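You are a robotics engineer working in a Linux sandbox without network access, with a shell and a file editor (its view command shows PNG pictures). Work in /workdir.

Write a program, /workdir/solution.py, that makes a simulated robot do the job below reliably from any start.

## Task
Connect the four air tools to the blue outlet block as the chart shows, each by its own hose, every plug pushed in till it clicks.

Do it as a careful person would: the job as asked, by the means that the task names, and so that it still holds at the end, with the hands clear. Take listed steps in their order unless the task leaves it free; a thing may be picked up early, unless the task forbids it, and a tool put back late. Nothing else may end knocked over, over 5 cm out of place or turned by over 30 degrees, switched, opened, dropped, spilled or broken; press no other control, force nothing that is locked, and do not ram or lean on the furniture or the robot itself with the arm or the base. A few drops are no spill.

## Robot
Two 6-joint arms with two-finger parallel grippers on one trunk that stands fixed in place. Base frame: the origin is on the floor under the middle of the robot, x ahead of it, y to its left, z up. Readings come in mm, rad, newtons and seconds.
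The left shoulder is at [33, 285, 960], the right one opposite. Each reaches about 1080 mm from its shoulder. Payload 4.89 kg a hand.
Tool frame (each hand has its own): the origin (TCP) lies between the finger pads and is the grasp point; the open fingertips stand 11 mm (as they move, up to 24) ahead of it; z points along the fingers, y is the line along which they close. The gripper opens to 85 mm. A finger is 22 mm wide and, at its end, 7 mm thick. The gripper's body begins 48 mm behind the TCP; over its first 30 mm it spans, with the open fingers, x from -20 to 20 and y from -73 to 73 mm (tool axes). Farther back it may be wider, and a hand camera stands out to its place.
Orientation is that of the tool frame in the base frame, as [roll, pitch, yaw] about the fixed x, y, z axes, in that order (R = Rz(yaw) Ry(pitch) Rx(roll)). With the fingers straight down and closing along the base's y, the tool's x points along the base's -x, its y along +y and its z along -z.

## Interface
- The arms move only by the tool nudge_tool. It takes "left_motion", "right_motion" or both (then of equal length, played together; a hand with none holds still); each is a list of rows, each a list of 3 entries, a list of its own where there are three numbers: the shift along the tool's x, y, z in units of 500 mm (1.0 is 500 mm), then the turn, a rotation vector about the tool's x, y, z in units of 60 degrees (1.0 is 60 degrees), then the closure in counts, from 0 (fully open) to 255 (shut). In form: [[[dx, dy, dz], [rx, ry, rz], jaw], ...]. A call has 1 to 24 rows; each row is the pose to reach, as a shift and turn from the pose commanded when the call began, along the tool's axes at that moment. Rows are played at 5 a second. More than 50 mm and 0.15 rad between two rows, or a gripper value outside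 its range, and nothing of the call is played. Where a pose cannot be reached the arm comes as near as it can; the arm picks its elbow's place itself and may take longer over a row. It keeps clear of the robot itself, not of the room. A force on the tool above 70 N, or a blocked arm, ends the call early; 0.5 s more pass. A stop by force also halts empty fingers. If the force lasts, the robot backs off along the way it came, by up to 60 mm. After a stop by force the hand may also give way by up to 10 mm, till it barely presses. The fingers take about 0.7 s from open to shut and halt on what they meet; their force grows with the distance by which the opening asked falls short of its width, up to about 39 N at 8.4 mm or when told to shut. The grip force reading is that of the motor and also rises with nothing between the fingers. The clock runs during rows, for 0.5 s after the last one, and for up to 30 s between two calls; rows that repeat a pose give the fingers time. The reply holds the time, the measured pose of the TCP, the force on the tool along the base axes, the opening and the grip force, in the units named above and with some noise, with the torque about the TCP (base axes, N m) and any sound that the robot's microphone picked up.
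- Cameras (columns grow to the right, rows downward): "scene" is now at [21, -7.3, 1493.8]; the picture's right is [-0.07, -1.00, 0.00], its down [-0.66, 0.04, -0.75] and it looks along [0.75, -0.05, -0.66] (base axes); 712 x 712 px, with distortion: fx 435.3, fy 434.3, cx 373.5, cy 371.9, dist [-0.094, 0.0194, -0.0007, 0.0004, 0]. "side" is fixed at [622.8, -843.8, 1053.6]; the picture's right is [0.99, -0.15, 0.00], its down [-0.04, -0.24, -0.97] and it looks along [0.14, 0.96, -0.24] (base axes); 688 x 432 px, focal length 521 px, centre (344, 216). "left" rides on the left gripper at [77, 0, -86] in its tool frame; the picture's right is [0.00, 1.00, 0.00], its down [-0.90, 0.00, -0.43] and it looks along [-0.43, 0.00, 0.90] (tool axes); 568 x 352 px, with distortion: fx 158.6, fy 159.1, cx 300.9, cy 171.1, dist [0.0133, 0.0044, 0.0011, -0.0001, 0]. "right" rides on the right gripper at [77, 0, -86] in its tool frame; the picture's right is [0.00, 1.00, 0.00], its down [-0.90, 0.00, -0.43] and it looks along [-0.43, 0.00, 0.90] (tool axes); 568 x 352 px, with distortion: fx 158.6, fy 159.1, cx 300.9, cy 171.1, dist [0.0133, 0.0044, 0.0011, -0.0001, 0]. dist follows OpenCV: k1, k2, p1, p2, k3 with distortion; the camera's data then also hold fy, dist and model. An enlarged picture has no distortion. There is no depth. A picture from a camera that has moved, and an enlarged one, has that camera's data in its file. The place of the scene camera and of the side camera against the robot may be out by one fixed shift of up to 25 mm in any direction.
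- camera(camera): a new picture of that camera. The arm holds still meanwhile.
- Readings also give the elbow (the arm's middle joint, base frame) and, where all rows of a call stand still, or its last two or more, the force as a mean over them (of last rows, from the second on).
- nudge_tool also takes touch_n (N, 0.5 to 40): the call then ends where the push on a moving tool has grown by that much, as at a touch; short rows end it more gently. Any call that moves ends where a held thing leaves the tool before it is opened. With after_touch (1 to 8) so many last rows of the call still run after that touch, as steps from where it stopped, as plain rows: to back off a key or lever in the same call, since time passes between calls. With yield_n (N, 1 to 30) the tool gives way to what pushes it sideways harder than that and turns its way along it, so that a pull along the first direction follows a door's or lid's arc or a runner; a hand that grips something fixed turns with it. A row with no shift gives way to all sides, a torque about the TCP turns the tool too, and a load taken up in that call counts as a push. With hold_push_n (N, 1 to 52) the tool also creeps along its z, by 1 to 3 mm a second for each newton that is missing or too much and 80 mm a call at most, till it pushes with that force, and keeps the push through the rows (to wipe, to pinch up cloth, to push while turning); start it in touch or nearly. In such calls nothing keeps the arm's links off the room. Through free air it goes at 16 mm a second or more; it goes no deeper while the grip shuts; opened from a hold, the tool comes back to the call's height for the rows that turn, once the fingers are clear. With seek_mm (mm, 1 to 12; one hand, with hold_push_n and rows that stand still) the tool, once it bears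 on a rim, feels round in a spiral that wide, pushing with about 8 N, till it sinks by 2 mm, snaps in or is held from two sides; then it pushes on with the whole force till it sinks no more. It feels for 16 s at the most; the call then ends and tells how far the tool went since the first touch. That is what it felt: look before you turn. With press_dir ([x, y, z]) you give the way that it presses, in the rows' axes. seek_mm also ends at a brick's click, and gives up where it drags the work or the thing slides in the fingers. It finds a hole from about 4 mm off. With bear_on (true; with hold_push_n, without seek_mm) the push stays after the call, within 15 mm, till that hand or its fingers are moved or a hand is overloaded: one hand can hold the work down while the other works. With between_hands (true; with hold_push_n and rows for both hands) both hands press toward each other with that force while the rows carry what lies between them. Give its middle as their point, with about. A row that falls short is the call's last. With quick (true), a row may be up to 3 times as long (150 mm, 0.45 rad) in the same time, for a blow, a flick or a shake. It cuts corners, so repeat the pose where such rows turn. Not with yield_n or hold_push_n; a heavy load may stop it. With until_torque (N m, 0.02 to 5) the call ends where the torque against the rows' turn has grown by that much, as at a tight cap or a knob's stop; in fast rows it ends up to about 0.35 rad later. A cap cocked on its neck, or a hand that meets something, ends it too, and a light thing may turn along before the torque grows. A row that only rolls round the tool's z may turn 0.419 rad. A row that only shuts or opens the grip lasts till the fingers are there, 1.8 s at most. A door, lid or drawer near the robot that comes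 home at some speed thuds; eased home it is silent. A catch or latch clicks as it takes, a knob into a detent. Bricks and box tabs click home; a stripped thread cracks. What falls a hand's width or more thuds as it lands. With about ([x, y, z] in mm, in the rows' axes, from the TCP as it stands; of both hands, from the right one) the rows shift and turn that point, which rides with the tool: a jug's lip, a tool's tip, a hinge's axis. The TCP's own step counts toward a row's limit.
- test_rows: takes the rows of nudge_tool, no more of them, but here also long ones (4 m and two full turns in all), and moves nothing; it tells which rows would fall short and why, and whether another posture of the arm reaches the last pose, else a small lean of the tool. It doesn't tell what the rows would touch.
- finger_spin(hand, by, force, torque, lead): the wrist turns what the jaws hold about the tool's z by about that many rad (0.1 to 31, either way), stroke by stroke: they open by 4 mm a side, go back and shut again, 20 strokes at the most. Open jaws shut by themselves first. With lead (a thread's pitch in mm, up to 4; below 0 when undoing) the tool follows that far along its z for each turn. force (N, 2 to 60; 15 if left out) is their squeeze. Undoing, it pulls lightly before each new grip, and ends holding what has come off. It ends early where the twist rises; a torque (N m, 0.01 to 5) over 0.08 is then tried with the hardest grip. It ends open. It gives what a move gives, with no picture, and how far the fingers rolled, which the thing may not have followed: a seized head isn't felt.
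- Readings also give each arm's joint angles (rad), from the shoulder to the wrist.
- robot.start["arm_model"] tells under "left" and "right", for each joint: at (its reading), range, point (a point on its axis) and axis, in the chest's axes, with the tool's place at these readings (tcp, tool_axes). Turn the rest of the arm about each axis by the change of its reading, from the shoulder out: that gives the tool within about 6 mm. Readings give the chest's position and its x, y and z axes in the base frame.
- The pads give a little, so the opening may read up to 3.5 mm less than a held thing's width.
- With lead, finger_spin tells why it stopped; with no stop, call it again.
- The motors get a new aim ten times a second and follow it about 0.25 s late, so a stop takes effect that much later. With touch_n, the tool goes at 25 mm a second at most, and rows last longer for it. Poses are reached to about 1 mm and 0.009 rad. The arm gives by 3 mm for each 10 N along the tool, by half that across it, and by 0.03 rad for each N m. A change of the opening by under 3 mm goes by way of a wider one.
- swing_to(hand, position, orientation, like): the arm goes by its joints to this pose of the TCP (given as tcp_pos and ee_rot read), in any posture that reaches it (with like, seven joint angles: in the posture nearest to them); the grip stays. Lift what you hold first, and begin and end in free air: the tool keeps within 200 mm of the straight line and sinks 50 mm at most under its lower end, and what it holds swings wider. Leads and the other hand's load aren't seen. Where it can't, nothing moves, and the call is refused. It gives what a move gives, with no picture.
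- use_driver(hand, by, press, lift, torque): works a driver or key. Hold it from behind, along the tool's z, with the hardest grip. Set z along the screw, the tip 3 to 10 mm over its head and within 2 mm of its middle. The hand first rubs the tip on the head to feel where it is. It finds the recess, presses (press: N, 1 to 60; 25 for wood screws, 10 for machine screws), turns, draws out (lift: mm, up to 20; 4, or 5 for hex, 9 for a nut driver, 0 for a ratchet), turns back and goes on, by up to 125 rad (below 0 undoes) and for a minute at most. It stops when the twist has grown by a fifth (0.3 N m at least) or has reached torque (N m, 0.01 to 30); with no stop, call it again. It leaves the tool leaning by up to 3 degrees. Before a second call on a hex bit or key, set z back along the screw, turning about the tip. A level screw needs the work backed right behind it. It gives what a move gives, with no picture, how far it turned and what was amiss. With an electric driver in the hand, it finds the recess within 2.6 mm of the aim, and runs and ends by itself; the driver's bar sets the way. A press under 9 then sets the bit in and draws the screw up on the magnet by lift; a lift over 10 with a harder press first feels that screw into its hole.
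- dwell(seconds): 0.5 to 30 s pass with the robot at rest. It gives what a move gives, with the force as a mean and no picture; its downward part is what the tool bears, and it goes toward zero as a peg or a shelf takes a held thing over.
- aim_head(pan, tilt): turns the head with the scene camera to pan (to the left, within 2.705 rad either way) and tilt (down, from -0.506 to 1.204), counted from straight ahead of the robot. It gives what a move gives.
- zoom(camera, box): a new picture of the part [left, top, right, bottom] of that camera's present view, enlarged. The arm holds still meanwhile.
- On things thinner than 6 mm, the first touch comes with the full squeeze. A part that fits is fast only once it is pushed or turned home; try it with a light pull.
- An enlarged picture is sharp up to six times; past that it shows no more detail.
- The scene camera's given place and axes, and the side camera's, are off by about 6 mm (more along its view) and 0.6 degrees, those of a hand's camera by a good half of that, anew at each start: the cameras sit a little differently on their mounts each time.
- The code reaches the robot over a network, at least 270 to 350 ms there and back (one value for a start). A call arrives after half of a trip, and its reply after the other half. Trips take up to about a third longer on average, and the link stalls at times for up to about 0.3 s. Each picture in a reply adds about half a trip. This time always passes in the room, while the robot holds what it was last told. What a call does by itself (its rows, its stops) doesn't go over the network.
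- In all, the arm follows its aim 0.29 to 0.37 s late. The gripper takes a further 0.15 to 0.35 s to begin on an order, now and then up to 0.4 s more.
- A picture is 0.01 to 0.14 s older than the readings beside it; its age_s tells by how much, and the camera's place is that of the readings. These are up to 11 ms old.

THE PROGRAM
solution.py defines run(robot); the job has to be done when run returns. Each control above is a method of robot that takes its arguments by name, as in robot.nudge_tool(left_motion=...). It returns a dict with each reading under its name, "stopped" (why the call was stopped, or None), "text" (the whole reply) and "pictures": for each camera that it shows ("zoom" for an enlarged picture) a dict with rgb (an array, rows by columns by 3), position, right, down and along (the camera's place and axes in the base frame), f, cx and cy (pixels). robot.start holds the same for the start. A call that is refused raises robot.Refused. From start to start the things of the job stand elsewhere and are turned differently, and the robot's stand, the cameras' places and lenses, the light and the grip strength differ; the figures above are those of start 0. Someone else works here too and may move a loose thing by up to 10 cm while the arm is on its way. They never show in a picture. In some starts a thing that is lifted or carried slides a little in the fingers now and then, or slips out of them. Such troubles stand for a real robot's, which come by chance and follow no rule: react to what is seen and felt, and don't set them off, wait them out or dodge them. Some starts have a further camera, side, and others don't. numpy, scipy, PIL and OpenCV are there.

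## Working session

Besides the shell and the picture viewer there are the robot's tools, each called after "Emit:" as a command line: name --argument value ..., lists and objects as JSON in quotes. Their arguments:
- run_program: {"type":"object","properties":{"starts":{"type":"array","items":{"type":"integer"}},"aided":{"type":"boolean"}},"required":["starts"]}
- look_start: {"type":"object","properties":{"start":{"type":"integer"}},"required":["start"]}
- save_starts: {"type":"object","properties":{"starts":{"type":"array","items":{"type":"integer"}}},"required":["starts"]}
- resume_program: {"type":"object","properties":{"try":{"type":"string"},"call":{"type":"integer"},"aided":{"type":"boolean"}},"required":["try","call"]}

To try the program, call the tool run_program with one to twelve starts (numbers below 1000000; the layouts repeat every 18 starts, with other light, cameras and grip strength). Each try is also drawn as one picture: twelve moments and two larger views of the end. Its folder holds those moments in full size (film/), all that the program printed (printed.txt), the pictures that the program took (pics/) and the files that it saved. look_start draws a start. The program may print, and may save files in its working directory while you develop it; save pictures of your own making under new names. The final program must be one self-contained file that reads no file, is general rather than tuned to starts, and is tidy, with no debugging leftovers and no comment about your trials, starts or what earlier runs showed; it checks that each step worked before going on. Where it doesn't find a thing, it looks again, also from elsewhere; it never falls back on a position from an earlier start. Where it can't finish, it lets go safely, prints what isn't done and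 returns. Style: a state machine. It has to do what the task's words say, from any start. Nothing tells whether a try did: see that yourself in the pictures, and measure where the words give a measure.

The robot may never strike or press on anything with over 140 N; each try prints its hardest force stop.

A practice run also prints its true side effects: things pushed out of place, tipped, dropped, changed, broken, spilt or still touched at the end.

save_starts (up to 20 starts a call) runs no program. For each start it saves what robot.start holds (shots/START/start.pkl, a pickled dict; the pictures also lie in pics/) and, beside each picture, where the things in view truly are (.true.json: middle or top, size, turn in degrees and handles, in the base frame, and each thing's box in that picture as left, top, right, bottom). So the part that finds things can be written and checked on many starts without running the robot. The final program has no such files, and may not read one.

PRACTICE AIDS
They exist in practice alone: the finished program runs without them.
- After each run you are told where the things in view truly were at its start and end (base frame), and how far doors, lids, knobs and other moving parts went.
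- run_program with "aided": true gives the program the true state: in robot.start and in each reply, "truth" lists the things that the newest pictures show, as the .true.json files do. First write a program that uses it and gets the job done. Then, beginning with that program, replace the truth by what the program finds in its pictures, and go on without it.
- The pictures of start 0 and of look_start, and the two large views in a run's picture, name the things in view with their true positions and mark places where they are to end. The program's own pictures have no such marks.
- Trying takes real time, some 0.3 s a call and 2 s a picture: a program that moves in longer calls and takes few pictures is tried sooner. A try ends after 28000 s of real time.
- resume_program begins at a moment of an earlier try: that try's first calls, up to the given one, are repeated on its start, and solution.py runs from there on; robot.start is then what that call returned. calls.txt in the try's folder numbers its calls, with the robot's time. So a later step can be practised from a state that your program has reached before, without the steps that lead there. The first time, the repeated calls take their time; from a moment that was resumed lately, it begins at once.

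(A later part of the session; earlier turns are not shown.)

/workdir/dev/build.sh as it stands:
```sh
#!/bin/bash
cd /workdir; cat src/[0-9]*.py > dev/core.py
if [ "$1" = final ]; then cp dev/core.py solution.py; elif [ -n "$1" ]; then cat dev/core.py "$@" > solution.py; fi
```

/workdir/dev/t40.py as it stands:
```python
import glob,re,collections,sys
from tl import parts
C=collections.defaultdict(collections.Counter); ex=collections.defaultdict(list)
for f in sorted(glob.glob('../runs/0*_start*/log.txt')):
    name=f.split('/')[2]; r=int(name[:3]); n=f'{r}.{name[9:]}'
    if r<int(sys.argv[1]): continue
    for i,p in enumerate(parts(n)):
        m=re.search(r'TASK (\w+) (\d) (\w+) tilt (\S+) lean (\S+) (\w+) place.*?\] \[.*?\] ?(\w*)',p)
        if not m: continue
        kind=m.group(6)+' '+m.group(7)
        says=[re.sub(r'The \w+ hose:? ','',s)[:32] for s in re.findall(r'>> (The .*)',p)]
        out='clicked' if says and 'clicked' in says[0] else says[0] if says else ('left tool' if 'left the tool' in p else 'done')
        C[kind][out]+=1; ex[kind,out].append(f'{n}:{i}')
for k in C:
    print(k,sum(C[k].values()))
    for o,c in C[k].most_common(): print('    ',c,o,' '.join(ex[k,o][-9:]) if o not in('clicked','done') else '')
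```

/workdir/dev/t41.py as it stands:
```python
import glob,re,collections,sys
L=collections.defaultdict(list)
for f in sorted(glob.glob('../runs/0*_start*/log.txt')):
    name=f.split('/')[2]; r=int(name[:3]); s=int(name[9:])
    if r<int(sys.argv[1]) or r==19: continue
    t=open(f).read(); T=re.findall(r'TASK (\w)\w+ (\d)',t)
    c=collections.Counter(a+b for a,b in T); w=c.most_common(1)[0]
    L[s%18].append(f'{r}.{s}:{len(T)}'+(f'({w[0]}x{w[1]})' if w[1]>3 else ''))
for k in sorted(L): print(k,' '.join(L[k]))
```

```bash
cd /workdir && sed -n 222,292p src/55_plan.py; cat src/60_body.py
```

```text
            for behind, lean, short in FIRM_GRIPS if firm else LIGHT_GRIPS:
                lean = math.radians(lean)
                upright = Hold.deepest("left", PLUG_RADIUS, behind, 0.0, lean)
                grip = upright.pose_for(plug.centre, plug.yaw, plug.pitch, lean)
                if clearance(grip.backed(short), PLUG_GAP, limp) > 0.5:
                    for hold, grip in self.reaching_holds(plug, behind, lean, coupler if firm else None):
                        if clearance(grip, PLUG_GAP, rigid) > 1:
                            return Task(hose, coupler, hold, grip, PLUG_GAP, firm)
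                        break
        return None

    def taking_task(self, hose):
        """The task that takes a hose's first plug where it lies, or pushes it home if it is in its coupler; or None."""
        plug = hose.plugs[0]
        if hose.seats[0] is not None:
            holds = self.reaching_holds(replace(plug, yaw=self.row.yaw, pitch=0.0), FIRM_GRIPS[0][0])
            return next((Task(hose, hose.seats[0], hold, grip, WIDE_GAP, True) for hold, grip in holds), None)
        ahead, _, height = self.row.local(plug.centre)
        if plug.seen and ahead + min(height + 30, 0) < -BENCH_FRONT - 12:
            return self.catching_task(hose)
        if not plug.seen or abs(plug.pitch) > 0.6:
            return None
        return self.plug_task(hose, settled(plug, self.row.bench), self.rigid(hose), self.limp(hose, range(20)))

    def catching_task(self, hose):
        """The task that takes a hose's first plug where it hangs before the bench, from the robot's side."""
        plug, coupler = hose.plugs[0], self.coupler_for(hose)
        hand = "left" if plug.centre[1] + 5 * (self.row.holes[coupler, 1] - hose.line[-1, 1]) > 0 else "right"
        hold = Hold(hand, np.array([4.0, 0.0, 10.0]), 0.0, sense=-1)
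        back = self.row.yaw + math.pi
        yaw = back + math.cos(plug.pitch) * np.clip(wrap(plug.yaw - back), -0.9, 0.9)
        return Task(hose, coupler, hold, hold.pose_for(plug.centre, yaw, max(plug.pitch, -0.75)), CATCH_GAP)

    def shoving_task(self, hose):
        """The task that takes a hose's first plug though other hoses have to give way to the fingers; or None.

        Where there is room near by, the fingers come down there, astride the plug's line, and shove the others off it.
        """
        plug, rigid, shadows = hose.plugs[0], self.rigid(hose), self.limp(hose, range(20))
        shadows[:, 2] = self.row.bench + HOSE_RADIUS
        if plug.quality < 0.25 or abs(plug.pitch) > 0.6 or self.row.inset(plug.centre) < 0:
            return None
        task = self.plug_task(hose, settled(plug, self.row.bench), rigid, self.solid[:0])
        for landing in LANDINGS if task else ():
            pose = task.grip.ahead(landing)
            along, across, _ = pose.axes @ (hose.line[:12] - pose.tcp).T
            if (np.all(np.abs(across[np.abs(along) < 15]) < PLUG_GAP / 2 - HOSE_RADIUS - 1.5)
                    and clearance(pose, PLUG_GAP, shadows) > 1 and self.reaches(task.hold.hand, pose.backed(70))
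                    and all(clearance(pose.toward(task.grip, part), PLUG_GAP, rigid) > 1 for part in (0, 0.3, 0.6))):
                return replace(task, landing=landing)
        return task and replace(task, firm=False)

    def cornered(self, hose):
        """Whether a loose hose's first plug lies too close to the fixtures for a firm grip."""
        plug = settled(hose.plugs[0], self.row.bench)
        return (hose.seats == [None, None] and plug.seen and self.row.local(plug.centre)[0] > -40
                and not self.plug_task(hose, plug, self.solid, self.solid[:0], (True,)))

    def widest_gap(self, hose, pose):
        """How far the fingers can open at this pose."""
        rigid = within(self.rigid(hose), pose.tcp, 150)
        return next((gap for gap in (FULL_GAP, 65.0, 45.0) if clearance(pose, gap, rigid) > 1), WIDE_GAP)

    def way_out(self, task, grip, z):
        """The poses that draw a gripped plug out from under other things and lift it to z, before the couplers."""
        if task.hanging:
            return [grip.backed(20), replace(grip.backed(50).at_height(z), tilt=0.0)]
        way, rigid = [grip], self.rigid(task.hose)
        cover = np.vstack([rigid, self.limp(task.hose, range(20))])
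        cover = cKDTree(cover[cover[:, 2] > task.hold.plug_at(grip).centre[2] + 4, :2])
        for _ in range(0 if task.landing > 0 else 7):
# ---------------------------------------------------------------------------------------
# Arms and cameras
# ---------------------------------------------------------------------------------------

class Body:
    """The robot's arms and cameras, driven by poses in the base frame."""

    def __init__(self, robot):
        self.robot = robot
        self.reading = start = robot.start
        self.sounds = ""
        self.wide = {name: View.of(picture) for name, picture in start["pictures"].items()}
        self.mount = {name: np.zeros(6) for name in self.wide}
        self.gap_asked = dict.fromkeys(SIDE, FULL_GAP)
        self.aim = {hand: Pose(np.zeros(3)) for hand in SIDE}
        self.aim_axes, self.lens, self.shoulders = {}, {}, {}
        for hand in SIDE:
            self.take_over(hand)
            tcp, axes = self.measured(hand)
            self.lens[hand] = (axes @ (self.wide[hand].origin - tcp), self.wide[hand].axes @ axes.T)
            self.shoulders[hand] = (np.array(start["chest position"])
                                    + np.array(start["arm_model"][hand]["point"][0]) @ start["chest axes"])

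    def call(self, name, **arguments):
        reply = getattr(self.robot, name)(**arguments)
        if "left_tcp_pos" in reply:
            self.reading = reply
        self.sounds += str(reply.get("heard") or "")
        return reply

    def measured(self, hand):
        """The TCP and the tool's axes (rows) as last read."""
        axes = Rotation.from_euler("xyz", self.reading[hand + "_ee_rot"]).as_matrix().T
        return np.array(self.reading[hand + "_tcp_pos"], float), axes

    def pose(self, hand):
        tcp, axes = self.measured(hand)
        yaw = wrap(math.atan2(axes[1, 1], axes[1, 0]) - math.pi / 2, self.aim[hand].yaw)
        return Pose(tcp, yaw, math.asin(axes[2] @ heading_vector(yaw)), math.asin(axes[1, 2]))

    def take_over(self, hand):
        """Count further moves from where the hand is measured to be."""
        self.aim[hand], self.aim_axes[hand] = self.pose(hand), self.measured(hand)[1]

    def force(self, hand):
        return np.array(self.reading.get(hand + "_mean force", self.reading[hand + "_force"]), float)

    def gap(self, hand):
        return float(self.reading[hand + "_finger_gap"])

    def move(self, paths, step=45.0, wait=0, rest=0, gaps=None, **options):
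        """Wait some rows, move the hands through lists of poses, rest some rows.  False if they end short."""
        self.gap_asked.update(gaps or {})
        plans = {}
        for hand, path in paths.items():
            last = self.aim[hand]
            plans[hand] = [last] * wait
            for goal in path:
                angle = math.dist(goal.angles, last.angles)
                count = max(1, math.ceil(max(math.dist(goal.tcp, last.tcp) / step, angle / 0.13)))
                plans[hand] += [last.toward(goal, (k + 1) / count) for k in range(count)]
                last = goal
        total = max(map(len, plans.values())) + rest
        for first in range(0, total, 24):
            motions = {}
            for hand, plan in plans.items():
                poses = [plan[min(k, len(plan) - 1)] for k in range(first, min(total, first + 24))]
                motions[hand + "_motion"] = [self.row_for(hand, pose) for pose in poses]
                self.aim[hand], self.aim_axes[hand] = poses[-1], poses[-1].axes
            if self.call("nudge_tool", **motions, **options)["stopped"] or any(map(self.astray, paths)):
                for hand in paths:
                    self.take_over(hand)
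                return False
        return True

    def astray(self, hand, leeway=30.0):
        """Whether a hand, or a point 150 mm from it, is farther than this from where it was sent."""
        tcp, axes = self.measured(hand)
        return max(math.dist(tcp, self.aim[hand].tcp), 150 * np.abs(axes - self.aim_axes[hand]).max()) > leeway

    def row_for(self, hand, pose):
        axes = self.aim_axes[hand]
        shift = axes @ (pose.tcp - self.aim[hand].tcp) / 500
        turn = Rotation.from_matrix(axes @ pose.axes.T).as_rotvec() / math.radians(60)
        closure = np.interp(self.gap_asked[hand], [0, 13.3, 27, 35, FULL_GAP], [255, 215, 175, 150, 0])
        return [shift.tolist(), turn.tolist(), round(closure)]

    def settle(self, hand, goal):
        """Go to a pose nearby, taking out what earlier moves have left undone.  True if there."""
        for _ in range(3):
            tcp, axes = self.measured(hand)
            if math.dist(tcp, goal.tcp) < 1.2 and np.abs(axes - goal.axes).max() < 0.02:
                break
            self.take_over(hand)
            self.move({hand: [goal]}, step=6.0, rest=1)
        return math.dist(self.measured(hand)[0], goal.tcp) < 2.5

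    def push_along(self, hand, way, tare):
        """How hard the hand pushes along a way; below 0 if it pulls."""
        return (tare - self.force(hand)) @ way

    def ease(self, hand, way, tare, limit):
        """Draw the hand back along a way, in a few small steps, till its push is under limit.  True if it is."""
        for _ in range(5):
            excess = self.push_along(hand, way, tare) - limit
            if excess < 0:
                return True
            self.move({hand: [self.aim[hand].shifted(-way * (excess + 1.8) / STIFFNESS)]}, step=1.5, rest=2)
        return self.push_along(hand, way, tare) < limit

    def camera_pose(self, hand, eye, yaw, tilt):
        """The pose that has the hand's camera at this point."""
        pose = Pose(eye, yaw, tilt)
        return pose.shifted(-self.lens[hand][0] @ pose.axes)

    def look(self, camera):
        self.wide[camera] = View.of(self.call("camera", camera=camera)["pictures"][camera])
        return self.wide[camera].remounted(self.mount[camera])

    def zoom(self, camera, box):
        """An enlarged picture of at least this box, as far as the camera's field goes."""
        size = self.wide[camera].size
        box = np.clip(np.reshape(box, (2, 2)), 0, size)
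        half = size * np.clip(((box[1] - box[0]) / size).max(), 1 / 6, 0.98) / 2
        middle = np.clip(box.mean(0), half, size - half)
        reply = self.call("zoom", camera=camera, box=[round(v) for v in (*(middle - half), *(middle + half))])
        return View.of(reply["pictures"]["zoom"]).remounted(self.mount[camera])

    def zoom_on(self, camera, points):
        """An enlarged picture that holds these points."""
        view = self.wide[camera]
        if camera in SIDE:
            (tcp, axes), (offset, lens_axes) = self.measured(camera), self.lens[camera]
            view = replace(view, origin=tcp + offset @ axes, axes=lens_axes @ axes)
        pixels = view.remounted(self.mount[camera]).project(np.reshape(points, (-1, 3)))
        return self.zoom(camera, [pixels.min(0), pixels.max(0)])

    def zoom_round(self, camera, point, reach):
        return self.zoom_on(camera, point + corners(*[(-reach, reach)] * 2, (0,)).T)
```

```bash
cd /workdir/dev && cat log.py; cat drop.py; ./build.sh dev/log.py; cd /workdir; python -c "import solution"
```

```text
# ---- development logging ----
import pickle, dataclasses, builtins, time as _time
np.set_printoptions(precision=1, suppress=True, linewidth=200)
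LOG=open('log.txt','w'); DUMP=[]
def log(*a): builtins.print(*a,file=LOG); LOG.flush()
def print(*a): log('>>',*a)
def plain(x):
    if dataclasses.is_dataclass(x): return {'__c':type(x).__name__,**{f.name:plain(getattr(x,f.name)) for f in dataclasses.fields(x)}}
    if isinstance(x,Sight): return plain(x.view)
    if isinstance(x,dict): return {k:plain(v) for k,v in x.items()}
    if isinstance(x,(list,tuple)): return [plain(v) for v in x]
    return x
_call=Body.call; NCALL=[0]
def call(self,name,**a):
    r=_call(self,name,**a); NCALL[0]+=1
    if name=='nudge_tool':
        hs=[h for h in SIDE if h+'_motion' in a]
        o={k:v for k,v in a.items() if 'motion' not in k}
        far=max(hs,key=lambda h:math.dist(self.measured(h)[0],self.aim[h].tcp))
        if len(hs)==1 or r['stopped'] or r.get('heard') or math.dist(self.measured(far)[0],self.aim[far].tcp)>12 or any(map(self.astray,hs)):
            h=far; any(map(self.astray,hs)) and log('   ASTRAY',r['text'][:200].replace('\n',' ')); log('   c%d t%.0f'%(NCALL[0],r['time_s']),h[0],len(a[h+'_motion']),o or '',self.measured(h)[0],'e',self.measured(h)[0]-self.aim[h].tcp,'F',self.force(h),'gap',self.gap(h),(r['stopped'] or '')[:60],r.get('heard') or '', r['text'][:300].replace('\n',' ') if 'seek_mm' in a else '')
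    return r
Body.call=call
_fit=fit_plug; JOB=[None]; STATE=['']
def fit_plug(sights,colour,guess,spread,floor):
    p=_fit(sights,colour,guess,spread,floor)
    if len(sights)==1:
        fr=np.array([heading_vector(guess.yaw), heading_vector(guess.yaw + math.pi / 2), UP])
        log('   fit',STATE[0],fr@(p.centre-guess.centre),'dyaw %.2f dpitch %.2f q %.2f'%(p.yaw-guess.yaw,p.pitch-guess.pitch,p.quality))
        pass
    return p
_find=find_hose; LAST=[None]
def find_hose(sights,front,*a): LAST[0]=sights+front; return _find(sights,front,*a)
_sh=Planner.shoving_task
def shoving_task(self,h):
    t=_sh(self,h)
    if t: t.shove=1
    return t
Planner.shoving_task=shoving_task
def wrapstate(n):
    f=getattr(Job,n)
    def g(self):
        STATE[0]=n; log('--',n,'c%d t%.0f'%(NCALL[0],self.body.reading['time_s']))
        r=f(self)
        if n in('take','line_up'): log('   place',self.task.hold.place,'grip',self.body.reading[self.task.hold.hand+'_gripper_force'])
        if n=='set_aside': log('   >> aside to',self.row.local(self.task.path[-1].tcp))
        if n=='calibrate': log(self.row,self.body.mount)
        if n=='survey':
            DUMP.append(plain(dict(kind=n,views=LAST[0] if len(LAST[0])>4 and sum(bool(d.get('views')) for d in DUMP)<4 else None,row=self.row,hoses=self.planner.hoses,call=NCALL[0])))
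            for h in self.planner.hoses: log('   ',h.colour,len(h.line),'' if h.whole else 'NOTWHOLE',h.seats,*['%s y%.0f p%.0f q%.2f'%(self.row.local(p.centre),math.degrees(wrap(p.yaw)),math.degrees(p.pitch),p.quality) for p in h.plugs])
        if n=='choose' and self.task and r==self.approach:
            t=self.task; log('   TASK',t.hose.colour,t.coupler,t.hold.hand,'tilt %.0f lean %.0f'%(math.degrees(t.hold.tilt),math.degrees(t.grip.lean)),('firm' if t.firm else 'light') if t.on_plug else 'hose','place',t.hold.place,self.row.local(t.grip.tcp),'INMOUTH' if t.in_mouth else 'HANG' if t.hanging else 'SLIDE %d'%t.landing if t.landing else 'SHOVE' if getattr(t,'shove',0) else '',('DRAW to %s'%self.row.local(t.path[-1].tcp)) if t.path else '')
            DUMP.append(plain(dict(kind='task',task=t)))
        return r
    g.__name__=n; setattr(Job,n,g)
for n in 'find_row read_chart calibrate survey choose approach descend slide take set_aside carry line_up push try_pull lay_down withdraw finish'.split(): wrapstate(n)
def run(robot):
    job=Job(robot); t0=_time.time()
    try: job.run()
    except Exception:
        import traceback; log(traceback.format_exc()); builtins.print(traceback.format_exc())
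    finally:
        pickle.dump(DUMP,open('d.pkl','wb'))
        builtins.print('clicked',len(job.clicked),'tasks',sum(job.efforts.values()),'extra',{k:v-1 for k,v in job.efforts.items() if v>1},'real %.0f'%(_time.time()-t0))
# ---- stress test: some tethered plugs are let fall over the front edge ----
_carry=Job.carry; DROPPED=[]
def carry(self):
    t,b,row=self.task,self.body,self.row; h=t.hold.hand
    n=len(self.clicked)
    if t.hose.seats[1] is not None and t.coupler not in DROPPED and ((not DROPPED and n>=3) or n==7):
        DROPPED.append(t.coupler); log('>> DROP',t.coupler)
        g=b.aim[h]; way=self.planner.way_out(t,g,row.bench+90); a=row.offsets[t.hose.seats[1]]; s=np.sign(row.local(g.tcp)[1]-a)
        mid=t.hold.pose_for(row.point(-290,a+s*240,70),s*2.0); end=t.hold.pose_for(row.point(-400,a+s*60,10),s*2.45)
        b.move({h:[*way,mid,end]},step=25.,rest=2)
        return self.withdraw
    return _carry(self)
Job.carry=carry; Job.MOST_TASKS=26
```

Emit:
run_program --starts '[162,160,151,165,180,178,169,183,198,196,187,201]'

```text
start 162: the program ran to its end; ended at 535 s after 266 calls; force stops 0; side effects: none; picture: runs/025_start162/film.png
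truly, at the start (base frame, mm): yellow air hose middle [849.0, -77.0, 743.0]; yellow plug middle [812.0, 159.0, 747.0], turned 72.0 degrees; yellow plug middle [865.0, -316.0, 747.0], turned 56.0 degrees; blue air hose middle [711.0, -135.0, 743.0]; blue plug middle [696.0, 105.0, 747.0], turned 33.0 degrees; blue plug middle [727.0, -374.0, 747.0], turned 107.0 degrees; red air hose middle [861.0, 81.0, 743.0]; red plug middle [834.0, 320.0, 747.0], turned 107.0 degrees; red plug middle [889.0, -157.0, 747.0], turned 114.0 degrees; green air hose middle [788.0, -8.0, 743.0]; green plug middle [729.0, 224.0, 747.0], turned 159.0 degrees; green plug middle [848.0, -241.0, 747.0], turned 143.0 degrees
truly, at the end (base frame, mm): yellow air hose middle [764.0, -1.0, 765.0]; yellow plug middle [871.0, 120.0, 784.0], turned -45.0 degrees; yellow plug middle [870.0, -115.0, 785.0], turned 86.0 degrees; blue air hose middle [761.0, -142.0, 761.0]; blue plug middle [870.0, -65.0, 784.0], turned 86.0 degrees; blue plug middle [870.0, -265.0, 784.0], turned 167.0 degrees; red air hose middle [765.0, 59.0, 761.0]; red plug middle [871.0, 185.0, 785.0], turned -40.0 degrees; red plug middle [870.0, -16.0, 784.0], turned 98.0 degrees; green air hose middle [763.0, -61.0, 760.0]; green plug middle [871.0, 35.0, 784.0], turned -52.0 degrees; green plug middle [870.0, -200.0, 784.0], turned 95.0 degrees
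clicked 8 tasks 10 extra {3: 2} real 610

start 160: the program ran to its end; ended at 593 s after 293 calls; force stops 0; side effects: none; picture: runs/025_start160/film.png
truly, at the start (base frame, mm): yellow air hose middle [766.0, 139.0, 743.0]; yellow plug middle [766.0, 378.0, 747.0], turned 91.0 degrees; yellow plug middle [770.0, -101.0, 747.0], turned 4.0 degrees; blue air hose middle [695.0, 106.0, 746.0]; blue plug middle [697.0, 344.0, 747.0], turned 177.0 degrees; blue plug middle [757.0, -120.0, 747.0], turned 27.0 degrees; red air hose middle [866.0, 121.0, 743.0]; red plug middle [865.0, 361.0, 747.0], turned 118.0 degrees; red plug middle [867.0, -119.0, 747.0], turned 125.0 degrees; green air hose middle [711.0, 16.0, 746.0]; green plug middle [743.0, 254.0, 747.0], turned 173.0 degrees; green plug middle [692.0, -222.0, 747.0], turned -3.0 degrees
truly, at the end (base frame, mm): yellow air hose middle [757.0, 104.0, 765.0]; yellow plug middle [871.0, 220.0, 784.0], turned -4.0 degrees; yellow plug middle [871.0, -15.0, 784.0], turned -166.0 degrees; blue air hose middle [767.0, -38.0, 765.0]; blue plug middle [871.0, 35.0, 785.0], turned 88.0 degrees; blue plug middle [870.0, -165.0, 784.0], turned 91.0 degrees; red air hose middle [759.0, 168.0, 760.0]; red plug middle [871.0, 285.0, 784.0], turned -32.0 degrees; red plug middle [871.0, 84.0, 785.0], turned -110.0 degrees; green air hose middle [759.0, 14.0, 761.0]; green plug middle [871.0, 135.0, 785.0], turned 89.0 degrees; green plug middle [871.0, -100.0, 784.0], turned 91.0 degrees; clamp flange middle [848.0, -650.0, 861.0], turned -90.0 degrees; clogged brush middle [848.0, -650.0, 844.0], turned -90.0 degrees
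clicked 8 tasks 12 extra {3: 2, 5: 2} real 664

start 151: the program ran to its end; ended at 652 s after 306 calls; force stops 0; side effects: none; picture: runs/025_start151/film.png
truly, at the start (base frame, mm): yellow air hose middle [783.0, -81.0, 744.0]; yellow plug middle [818.0, 155.0, 747.0], turned -99.0 degrees; yellow plug middle [758.0, -319.0, 747.0], turned 177.0 degrees; blue air hose middle [704.0, -6.0, 744.0]; blue plug middle [653.0, 227.0, 747.0], turned 13.0 degrees; blue plug middle [751.0, -240.0, 747.0], turned -170.0 degrees; red air hose middle [763.0, 169.0, 743.0]; red plug middle [698.0, 398.0, 747.0], turned -7.0 degrees; red plug middle [834.0, -60.0, 747.0], turned -110.0 degrees; green air hose middle [720.0, 95.0, 744.0]; green plug middle [761.0, 331.0, 747.0], turned -104.0 degrees; green plug middle [696.0, -144.0, 747.0], turned 16.0 degrees; scrap tray middle [838.0, -450.0, 755.0], turned -90.0 degrees
truly, at the end (base frame, mm): yellow air hose middle [712.0, 89.0, 761.0]; yellow plug middle [821.0, 220.0, 784.0], turned -49.0 degrees; yellow plug middle [821.0, -15.0, 784.0], turned -175.0 degrees; blue air hose middle [716.0, -33.0, 764.0]; blue plug middle [820.0, 36.0, 785.0], turned -58.0 degrees; blue plug middle [821.0, -165.0, 785.0], turned 92.0 degrees; red air hose middle [708.0, 169.0, 761.0]; red plug middle [821.0, 285.0, 784.0], turned -82.0 degrees; red plug middle [821.0, 85.0, 785.0], turned 162.0 degrees; green air hose middle [714.0, 40.0, 766.0]; green plug middle [821.0, 135.0, 785.0], turned -56.0 degrees; green plug middle [821.0, -100.0, 784.0], turned 94.0 degrees; clamp flange middle [798.0, -650.0, 861.0], turned -90.0 degrees; clogged brush middle [798.0, -650.0, 844.0], turned -90.0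 degrees; scrap tray middle [838.0, -450.0, 755.0], turned -90.0 degrees
clicked 8 tasks 13 extra {1: 1, 3: 1, 5: 3} real 655

start 165: the program ran to its end; ended at 562 s after 283 calls; force stops 0; side effects: none; picture: runs/025_start165/film.png
truly, at the start (base frame, mm): yellow air hose middle [748.0, -201.0, 744.0]; yellow plug middle [687.0, 30.0, 747.0], turned -164.0 degrees; yellow plug middle [801.0, -435.0, 747.0], turned 16.0 degrees; blue air hose middle [601.0, -171.0, 743.0]; blue plug middle [596.0, 68.0, 747.0], turned 31.0 degrees; blue plug middle [607.0, -411.0, 747.0], turned 105.0 degrees; red air hose middle [781.0, 72.0, 748.0]; red plug middle [846.0, 302.0, 747.0], turned 160.0 degrees; red plug middle [718.0, -159.0, 748.0], turned -26.0 degrees; green air hose middle [735.0, -133.0, 743.0]; green plug middle [745.0, 104.0, 747.0], turned 171.0 degrees; green plug middle [697.0, -369.0, 747.0], turned -176.0 degrees; scrap tray middle [788.0, -600.0, 755.0], turned -90.0 degrees
truly, at the end (base frame, mm): yellow air hose middle [676.0, -77.0, 764.0]; yellow plug middle [770.0, 69.0, 784.0], turned 93.0 degrees; yellow plug middle [771.0, -165.0, 785.0], turned 18.0 degrees; blue air hose middle [668.0, -180.0, 763.0]; blue plug middle [771.0, -115.0, 785.0], turned -23.0 degrees; blue plug middle [770.0, -315.0, 785.0], turned -120.0 degrees; red air hose middle [654.0, 48.0, 767.0]; red plug middle [771.0, 135.0, 785.0], turned 88.0 degrees; red plug middle [771.0, -65.0, 785.0], turned 92.0 degrees; green air hose middle [663.0, -112.0, 762.0]; green plug middle [770.0, -15.0, 784.0], turned 85.0 degrees; green plug middle [770.0, -250.0, 784.0], turned -134.0 degrees; scrap tray middle [788.0, -600.0,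 755.0], turned -90.0 degrees
clicked 8 tasks 10 extra {3: 2} real 620

start 180: the program ran to its end; ended at 540 s after 264 calls; force stops 0; side effects: none; picture: runs/025_start180/film.png
truly, at the start (base frame, mm): yellow air hose middle [849.0, -77.0, 743.0]; yellow plug middle [812.0, 159.0, 747.0], turned 72.0 degrees; yellow plug middle [865.0, -316.0, 747.0], turned 56.0 degrees; blue air hose middle [711.0, -135.0, 743.0]; blue plug middle [696.0, 105.0, 747.0], turned 33.0 degrees; blue plug middle [727.0, -374.0, 747.0], turned 107.0 degrees; red air hose middle [861.0, 81.0, 743.0]; red plug middle [834.0, 320.0, 747.0], turned 107.0 degrees; red plug middle [889.0, -157.0, 747.0], turned 114.0 degrees; green air hose middle [788.0, -8.0, 743.0]; green plug middle [729.0, 224.0, 747.0], turned 159.0 degrees; green plug middle [848.0, -241.0, 747.0], turned 143.0 degrees
truly, at the end (base frame, mm): yellow air hose middle [767.0, -1.0, 765.0]; yellow plug middle [871.0, 120.0, 785.0], turned 77.0 degrees; yellow plug middle [870.0, -115.0, 785.0], turned 87.0 degrees; blue air hose middle [761.0, -140.0, 766.0]; blue plug middle [871.0, -65.0, 785.0], turned -77.0 degrees; blue plug middle [871.0, -265.0, 785.0], turned 156.0 degrees; red air hose middle [765.0, 57.0, 761.0]; red plug middle [871.0, 185.0, 784.0], turned 35.0 degrees; red plug middle [870.0, -16.0, 784.0], turned 96.0 degrees; green air hose middle [763.0, -62.0, 760.0]; green plug middle [871.0, 35.0, 785.0], turned 32.0 degrees; green plug middle [870.0, -200.0, 784.0], turned 95.0 degrees
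clicked 8 tasks 10 extra {3: 2} real 592

start 178: the program ran to its end; ended at 577 s after 286 calls; force stops 0; side effects: none; picture: runs/025_start178/film.png
truly, at the start (base frame, mm): yellow air hose middle [766.0, 139.0, 743.0]; yellow plug middle [766.0, 378.0, 747.0], turned 91.0 degrees; yellow plug middle [770.0, -101.0, 747.0], turned 4.0 degrees; blue air hose middle [695.0, 106.0, 746.0]; blue plug middle [697.0, 344.0, 747.0], turned 177.0 degrees; blue plug middle [757.0, -120.0, 747.0], turned 27.0 degrees; red air hose middle [866.0, 121.0, 743.0]; red plug middle [865.0, 361.0, 747.0], turned 118.0 degrees; red plug middle [867.0, -119.0, 747.0], turned 125.0 degrees; green air hose middle [711.0, 16.0, 746.0]; green plug middle [743.0, 254.0, 747.0], turned 173.0 degrees; green plug middle [692.0, -222.0, 747.0], turned -3.0 degrees
truly, at the end (base frame, mm): yellow air hose middle [757.0, 103.0, 765.0]; yellow plug middle [871.0, 220.0, 785.0], turned 7.0 degrees; yellow plug middle [871.0, -15.0, 784.0], turned -144.0 degrees; blue air hose middle [767.0, -35.0, 767.0]; blue plug middle [871.0, 35.0, 785.0], turned 87.0 degrees; blue plug middle [870.0, -164.0, 785.0], turned 87.0 degrees; red air hose middle [759.0, 169.0, 760.0]; red plug middle [871.0, 285.0, 785.0], turned -25.0 degrees; red plug middle [871.0, 84.0, 785.0], turned -126.0 degrees; green air hose middle [759.0, 15.0, 761.0]; green plug middle [871.0, 135.0, 785.0], turned 89.0 degrees; green plug middle [871.0, -100.0, 785.0], turned 91.0 degrees; clamp flange middle [848.0, -650.0, 861.0], turned -90.0 degrees; clogged brush middle [848.0, -650.0, 844.0], turned -90.0 degrees
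clicked 8 tasks 11 extra {3: 2, 5: 1} real 650

start 169: the program ran to its end; ended at 761 s after 364 calls; force stops 0; side effects: none; picture: runs/025_start169/film.png
truly, at the start (base frame, mm): yellow air hose middle [783.0, -81.0, 744.0]; yellow plug middle [818.0, 155.0, 747.0], turned -99.0 degrees; yellow plug middle [758.0, -319.0, 747.0], turned 177.0 degrees; blue air hose middle [704.0, -6.0, 744.0]; blue plug middle [653.0, 227.0, 747.0], turned 13.0 degrees; blue plug middle [751.0, -240.0, 747.0], turned -170.0 degrees; red air hose middle [763.0, 169.0, 743.0]; red plug middle [698.0, 398.0, 747.0], turned -7.0 degrees; red plug middle [834.0, -60.0, 747.0], turned -110.0 degrees; green air hose middle [720.0, 95.0, 744.0]; green plug middle [761.0, 331.0, 747.0], turned -104.0 degrees; green plug middle [696.0, -144.0, 747.0], turned 16.0 degrees
truly, at the end (base frame, mm): yellow air hose middle [712.0, 115.0, 761.0]; yellow plug middle [821.0, 220.0, 784.0], turned 85.0 degrees; yellow plug middle [821.0, -15.0, 785.0], turned -90.0 degrees; blue air hose middle [712.0, -42.0, 761.0]; blue plug middle [821.0, 35.0, 785.0], turned 87.0 degrees; blue plug middle [821.0, -165.0, 785.0], turned 94.0 degrees; red air hose middle [715.0, 159.0, 763.0]; red plug middle [821.0, 285.0, 785.0], turned -87.0 degrees; red plug middle [821.0, 85.0, 785.0], turned -88.0 degrees; green air hose middle [709.0, 21.0, 762.0]; green plug middle [821.0, 135.0, 785.0], turned 28.0 degrees; green plug middle [821.0, -100.0, 785.0], turned -123.0 degrees; clamp flange middle [798.0, -650.0, 861.0], turned -90.0 degrees; clogged brush middle [798.0, -650.0, 844.0], turned -90.0 degrees; scrap tray middle [838.0, -450.0, 755.0], turned -90.0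 degrees
clicked 8 tasks 17 extra {1: 2, 3: 1, 5: 3, 2: 3} real 777

start 183: the program ran to its end; ended at 656 s after 327 calls; force stops 0; side effects: none; picture: runs/025_start183/film.png
truly, at the start (base frame, mm): yellow air hose middle [748.0, -201.0, 744.0]; yellow plug middle [687.0, 30.0, 747.0], turned -164.0 degrees; yellow plug middle [801.0, -435.0, 747.0], turned 16.0 degrees; blue air hose middle [601.0, -171.0, 743.0]; blue plug middle [596.0, 68.0, 747.0], turned 31.0 degrees; blue plug middle [607.0, -411.0, 747.0], turned 105.0 degrees; red air hose middle [781.0, 72.0, 748.0]; red plug middle [846.0, 302.0, 747.0], turned 160.0 degrees; red plug middle [718.0, -159.0, 748.0], turned -26.0 degrees; green air hose middle [735.0, -133.0, 743.0]; green plug middle [745.0, 104.0, 747.0], turned 171.0 degrees; green plug middle [697.0, -369.0, 747.0], turned -176.0 degrees
truly, at the end (base frame, mm): yellow air hose middle [675.0, -77.0, 766.0]; yellow plug middle [771.0, 69.0, 785.0], turned 93.0 degrees; yellow plug middle [770.0, -165.0, 785.0], turned 54.0 degrees; blue air hose middle [667.0, -181.0, 763.0]; blue plug middle [771.0, -115.0, 785.0], turned 51.0 degrees; blue plug middle [771.0, -315.0, 785.0], turned -123.0 degrees; red air hose middle [677.0, 75.0, 763.0]; red plug middle [771.0, 135.0, 785.0], turned 89.0 degrees; red plug middle [771.0, -65.0, 785.0], turned -90.0 degrees; green air hose middle [665.0, -137.0, 760.0]; green plug middle [770.0, -15.0, 784.0], turned 85.0 degrees; green plug middle [770.0, -250.0, 784.0], turned -133.0 degrees; scrap tray middle [788.0, -600.0, 755.0], turned -90.0 degrees
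clicked 8 tasks 13 extra {0: 1, 3: 4} real 711

start 198: the program ran to its end; ended at 544 s after 264 calls; force stops 0; side effects: none; picture: runs/025_start198/film.png
truly, at the start (base frame, mm): yellow air hose middle [849.0, -77.0, 743.0]; yellow plug middle [812.0, 159.0, 747.0], turned 72.0 degrees; yellow plug middle [866.0, -316.0, 747.0], turned 56.0 degrees; blue air hose middle [711.0, -134.0, 743.0]; blue plug middle [696.0, 105.0, 747.0], turned 33.0 degrees; blue plug middle [727.0, -374.0, 747.0], turned 107.0 degrees; red air hose middle [861.0, 82.0, 743.0]; red plug middle [834.0, 320.0, 747.0], turned 107.0 degrees; red plug middle [889.0, -157.0, 747.0], turned 114.0 degrees; green air hose middle [788.0, -8.0, 743.0]; green plug middle [729.0, 224.0, 747.0], turned 159.0 degrees; green plug middle [848.0, -240.0, 747.0], turned 143.0 degrees
truly, at the end (base frame, mm): yellow air hose middle [765.0, 0.0, 765.0]; yellow plug middle [870.0, 120.0, 784.0], turned -39.0 degrees; yellow plug middle [870.0, -114.0, 785.0], turned 86.0 degrees; blue air hose middle [761.0, -141.0, 762.0]; blue plug middle [871.0, -65.0, 785.0], turned 89.0 degrees; blue plug middle [870.0, -265.0, 784.0], turned -146.0 degrees; red air hose middle [764.0, 58.0, 760.0]; red plug middle [870.0, 185.0, 784.0], turned -43.0 degrees; red plug middle [870.0, -15.0, 784.0], turned 97.0 degrees; green air hose middle [763.0, -61.0, 759.0]; green plug middle [871.0, 35.0, 784.0], turned -31.0 degrees; green plug middle [870.0, -200.0, 784.0], turned 97.0 degrees
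clicked 8 tasks 10 extra {3: 2} real 589

start 196: the program ran to its end; ended at 782 s after 367 calls; force stops 0; side effects: none; picture: runs/025_start196/film.png
truly, at the start (base frame, mm): yellow air hose middle [766.0, 139.0, 743.0]; yellow plug middle [766.0, 378.0, 747.0], turned 91.0 degrees; yellow plug middle [770.0, -101.0, 747.0], turned 4.0 degrees; blue air hose middle [695.0, 106.0, 746.0]; blue plug middle [697.0, 344.0, 747.0], turned 177.0 degrees; blue plug middle [757.0, -120.0, 747.0], turned 27.0 degrees; red air hose middle [866.0, 121.0, 743.0]; red plug middle [865.0, 361.0, 747.0], turned 118.0 degrees; red plug middle [867.0, -119.0, 747.0], turned 125.0 degrees; green air hose middle [711.0, 16.0, 746.0]; green plug middle [743.0, 254.0, 747.0], turned 173.0 degrees; green plug middle [692.0, -222.0, 747.0], turned -3.0 degrees
truly, at the end (base frame, mm): yellow air hose middle [760.0, 109.0, 765.0]; yellow plug middle [871.0, 220.0, 785.0], turned -58.0 degrees; yellow plug middle [871.0, -15.0, 785.0], turned 109.0 degrees; blue air hose middle [772.0, -28.0, 766.0]; blue plug middle [870.0, 36.0, 785.0], turned 86.0 degrees; blue plug middle [871.0, -165.0, 785.0], turned 90.0 degrees; red air hose middle [755.0, 179.0, 760.0]; red plug middle [870.0, 284.0, 785.0], turned -76.0 degrees; red plug middle [870.0, 85.0, 786.0], turned 35.0 degrees; green air hose middle [760.0, 15.0, 761.0]; green plug middle [871.0, 135.0, 785.0], turned 89.0 degrees; green plug middle [870.0, -100.0, 784.0], turned 91.0 degrees; clamp flange middle [848.0, -650.0, 861.0], turned -90.0 degrees; clogged brush middle [848.0, -650.0, 844.0], turned -90.0 degrees
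clicked 8 tasks 17 extra {3: 2, 5: 7} real 799

start 187: the program ran to its end; ended at 534 s after 268 calls; force stops 0; side effects: none; picture: runs/025_start187/film.png
truly, at the start (base frame, mm): yellow air hose middle [783.0, -81.0, 744.0]; yellow plug middle [818.0, 155.0, 747.0], turned -99.0 degrees; yellow plug middle [758.0, -319.0, 747.0], turned 177.0 degrees; blue air hose middle [704.0, -6.0, 744.0]; blue plug middle [653.0, 227.0, 747.0], turned 13.0 degrees; blue plug middle [751.0, -240.0, 747.0], turned -170.0 degrees; red air hose middle [763.0, 169.0, 743.0]; red plug middle [698.0, 398.0, 747.0], turned -7.0 degrees; red plug middle [834.0, -60.0, 747.0], turned -110.0 degrees; green air hose middle [720.0, 95.0, 744.0]; green plug middle [761.0, 331.0, 747.0], turned -104.0 degrees; green plug middle [696.0, -144.0, 747.0], turned 16.0 degrees
truly, at the end (base frame, mm): yellow air hose middle [709.0, 108.0, 762.0]; yellow plug middle [821.0, 220.0, 784.0], turned -60.0 degrees; yellow plug middle [821.0, -15.0, 784.0], turned 142.0 degrees; blue air hose middle [716.0, -31.0, 765.0]; blue plug middle [821.0, 35.0, 785.0], turned -48.0 degrees; blue plug middle [821.0, -165.0, 785.0], turned -91.0 degrees; red air hose middle [709.0, 165.0, 760.0]; red plug middle [821.0, 285.0, 784.0], turned -32.0 degrees; red plug middle [821.0, 85.0, 784.0], turned 143.0 degrees; green air hose middle [707.0, 17.0, 765.0]; green plug middle [821.0, 135.0, 785.0], turned -75.0 degrees; green plug middle [821.0, -100.0, 784.0], turned 133.0 degrees; clamp flange middle [798.0, -650.0, 861.0], turned -90.0 degrees; clogged brush middle [798.0, -650.0, 844.0], turned -90.0 degrees; scrap tray middle [838.0, -450.0, 755.0], turned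 -90.0 degrees
clicked 8 tasks 10 extra {1: 1, 3: 1} real 572

start 201: the program ran to its end; ended at 621 s after 293 calls; force stops 0; side effects: none; picture: runs/025_start201/film.png
truly, at the start (base frame, mm): yellow air hose middle [748.0, -201.0, 744.0]; yellow plug middle [687.0, 30.0, 747.0], turned -164.0 degrees; yellow plug middle [801.0, -435.0, 747.0], turned 16.0 degrees; blue air hose middle [601.0, -171.0, 743.0]; blue plug middle [596.0, 68.0, 747.0], turned 31.0 degrees; blue plug middle [607.0, -411.0, 747.0], turned 105.0 degrees; red air hose middle [781.0, 72.0, 748.0]; red plug middle [846.0, 302.0, 747.0], turned 160.0 degrees; red plug middle [718.0, -159.0, 748.0], turned -26.0 degrees; green air hose middle [735.0, -133.0, 743.0]; green plug middle [745.0, 104.0, 747.0], turned 171.0 degrees; green plug middle [697.0, -369.0, 747.0], turned -176.0 degrees
truly, at the end (base frame, mm): yellow air hose middle [672.0, -73.0, 762.0]; yellow plug middle [770.0, 69.0, 784.0], turned 95.0 degrees; yellow plug middle [770.0, -165.0, 786.0], turned -38.0 degrees; blue air hose middle [671.0, -172.0, 762.0]; blue plug middle [771.0, -115.0, 785.0], turned 3.0 degrees; blue plug middle [771.0, -315.0, 785.0], turned -177.0 degrees; red air hose middle [654.0, 38.0, 767.0]; red plug middle [771.0, 135.0, 785.0], turned 89.0 degrees; red plug middle [771.0, -65.0, 785.0], turned 90.0 degrees; green air hose middle [676.0, -125.0, 760.0]; green plug middle [771.0, -15.0, 785.0], turned 86.0 degrees; green plug middle [770.0, -251.0, 785.0], turned -80.0 degrees; scrap tray middle [788.0, -600.0, 755.0], turned -90.0 degrees
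clicked 8 tasks 12 extra {3: 4} real 672
```

```bash
cd /workdir/dev && export OMP_NUM_THREADS=1; cp -r ../src ../old/src_025; python t40.py 25; python t41.py 25; python tl.py 25.196 25.169 25.183 25.201
```

```text
light  16
     14 done 
     1 left tool 25.169:15
     1 the fingers didn't close on it a 25.201:8
firm  99
     94 clicked 
     4 the fingers landed on something. 25.151:2 25.151:3 25.169:2 25.169:3
     1 the plug has shifted in the fing 25.169:7
hose  17
     17 done 
light SHOVE 7
     4 done 
     2 the fingers didn't close on it a 25.196:11 25.201:9
     1 the fingers landed on something. 25.196:13
firm SLIDE 5
     2 clicked 
     2 the fingers didn't close on it a 25.165:7 25.201:7
     1 the fingers landed on something. 25.160:10
firm INMOUTH 1
     1 clicked 
0 25.162:10 25.180:10 25.198:10
3 25.165:10 25.183:13(r3x5) 25.201:12(r3x5)
7 25.151:13(y5x4) 25.169:17(y5x4) 25.187:10
16 25.160:12 25.178:11 25.196:17(y5x8)
25.196:0 - red 3 left hose [-19 260 24] DRAW to [-48 306 24] plug -16 300 7/-15 -177 7 | 
25.196:1 - red 3 right lean 22 light [-23 -132 27]   | 
25.196:2 - green 6 right firm [-191 -275 24]   | clicked  
25.196:3 - blue 4 left tilt 6 firm [-185 275 25]   | clicked  
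25.196:4 T blue 7 right firm [-113 -215 24]   | clicked  
25.196:5 - yellow 1 left firm [-116 311 24]   | clicked  
25.196:6 T green 2 left firm [-135 199 24]   | clicked  
25.196:7 - red 3 left firm [-61 -105 24]   | clicked  
25.196:8 T red 0 left firm [-46 375 24]   | clicked  
25.196:9 T yellow 5 right tilt 6 light [-105 -190 25] SHOVE   | 
25.196:10 T yellow 5 left hose [-156 95 31] DRAW to [-141 140 24] plug -101 -198 7 | 
25.196:11 T yellow 5 right tilt 6 light [-123 -162 25] SHOVE   | the fingers didn't close on it alone. 
25.196:12 T yellow 5 left hose [-159 122 32] DRAW to [-159 152 24] plug -119 -169 7 |  w:F7
25.196:13 T yellow 5 right tilt 6 light [-146 -146 25] SHOVE   | the fingers landed on something. 
25.196:14 T yellow 5 left hose [-202 -48 24] DRAW to [-142 86 24] plug -143 -155 7 | 
25.196:15 T yellow 5 left light [-176 17 24]   | 
25.196:16 T yellow 5 right tilt 6 firm [-130 -225 25]   | clicked  
25.169:0 - yellow 1 left lean -22 light [-21 104 27]   | 
25.169:1 - red 3 right lean 30 light [-12 -115 27]   | 
25.169:2 - yellow 5 right firm [-67 -450 24]   | the fingers landed on something. 
25.169:3 - yellow 5 right firm [-68 -450 24]   | the fingers landed on something. 
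25.169:4 - yellow 5 right hose [-69 -417 24] DRAW to [-129 -222 24] plug -68 -457 7/-83 20 7 | 
25.169:5 - blue 7 right firm [-81 -292 24]   | clicked  
25.169:6 T blue 4 left firm [-178 161 24]   | clicked  
25.169:7 - green 2 left firm [-73 264 24]   | the plug shifted in the fingers. 
25.169:8 - red 3 left firm [-51 -118 24]   | clicked  
25.169:9 T red 0 left firm [-137 361 24]   | clicked  
25.169:10 - green 2 left light [-131 154 24]   |  l:F3stopped
25.169:11 - yellow 5 right firm [-147 -257 24]   | clicked  
25.169:12 - green 6 right firm [-167 -219 24]   | clicked  
25.169:13 T green 2 left lean -30 light [-160 176 27]   | 
25.169:14 T green 2 left firm [-135 233 24]   | clicked  
25.169:15 T yellow 1 left lean -15 light [-32 261 26]   | 
25.169:16 T yellow 1 left lean -15 firm [-47 258 26]   | clicked  
25.183:0 - blue 4 right firm [-187 151 24]   | clicked  
25.183:1 T blue 7 right firm [-169 -357 24]   | clicked  
25.183:2 - red 0 left firm [61 384 24]   | clicked  
25.183:3 - yellow 5 right firm [15 -336 24]   | clicked  
25.183:4 - green 2 left lean -15 firm [-42 185 26]   | clicked  
25.183:5 T yellow 1 left lean -15 firm [-131 106 26]   | clicked  
25.183:6 T green 6 right firm [-89 -299 24]   | clicked  
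25.183:7 T red 3 right light [-115 -86 28] SHOVE   | 
25.183:8 T red 3 right lean 22 light [-170 -121 32]   | 
25.183:9 T red 3 left hose [-127 136 31] DRAW to [-127 316 24] plug -161 -161 8 | 
25.183:10 T red 3 right lean 30 light [-159 32 27]   | 
25.183:11 T red 3 right firm [-111 -47 28]   | clicked  
25.183:12 T red 0 left firm [-20 225 61] INMOUTH   | clicked  
25.201:0 - blue 4 right firm [-186 151 24]   | clicked  
25.201:1 T blue 7 right firm [-169 -357 24]   | clicked  
25.201:2 - red 0 left firm [60 384 24]   | clicked  
25.201:3 - yellow 5 right firm [15 -337 24]   | clicked  
25.201:4 - green 2 left lean -15 firm [-43 186 26]   | clicked  
25.201:5 T green 6 right firm [-85 -274 24]   | clicked  
25.201:6 T yellow 1 left lean -15 firm [-129 96 26]   | clicked  
25.201:7 T red 3 right firm [-124 -88 27] SLIDE 40   | the fingers didn't close on it alone. 
25.201:8 T red 3 right lean 15 light [-114 -88 26]   | the fingers didn't close on it alone. 
25.201:9 T red 3 right light [-117 -74 24] SHOVE   | the fingers didn't close on it alone. 
25.201:10 T red 3 right hose [-179 22 24] DRAW to [-179 232 24] plug -114 -80 7 | 
25.201:11 T red 3 right firm [-143 120 24]   | clicked  
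```

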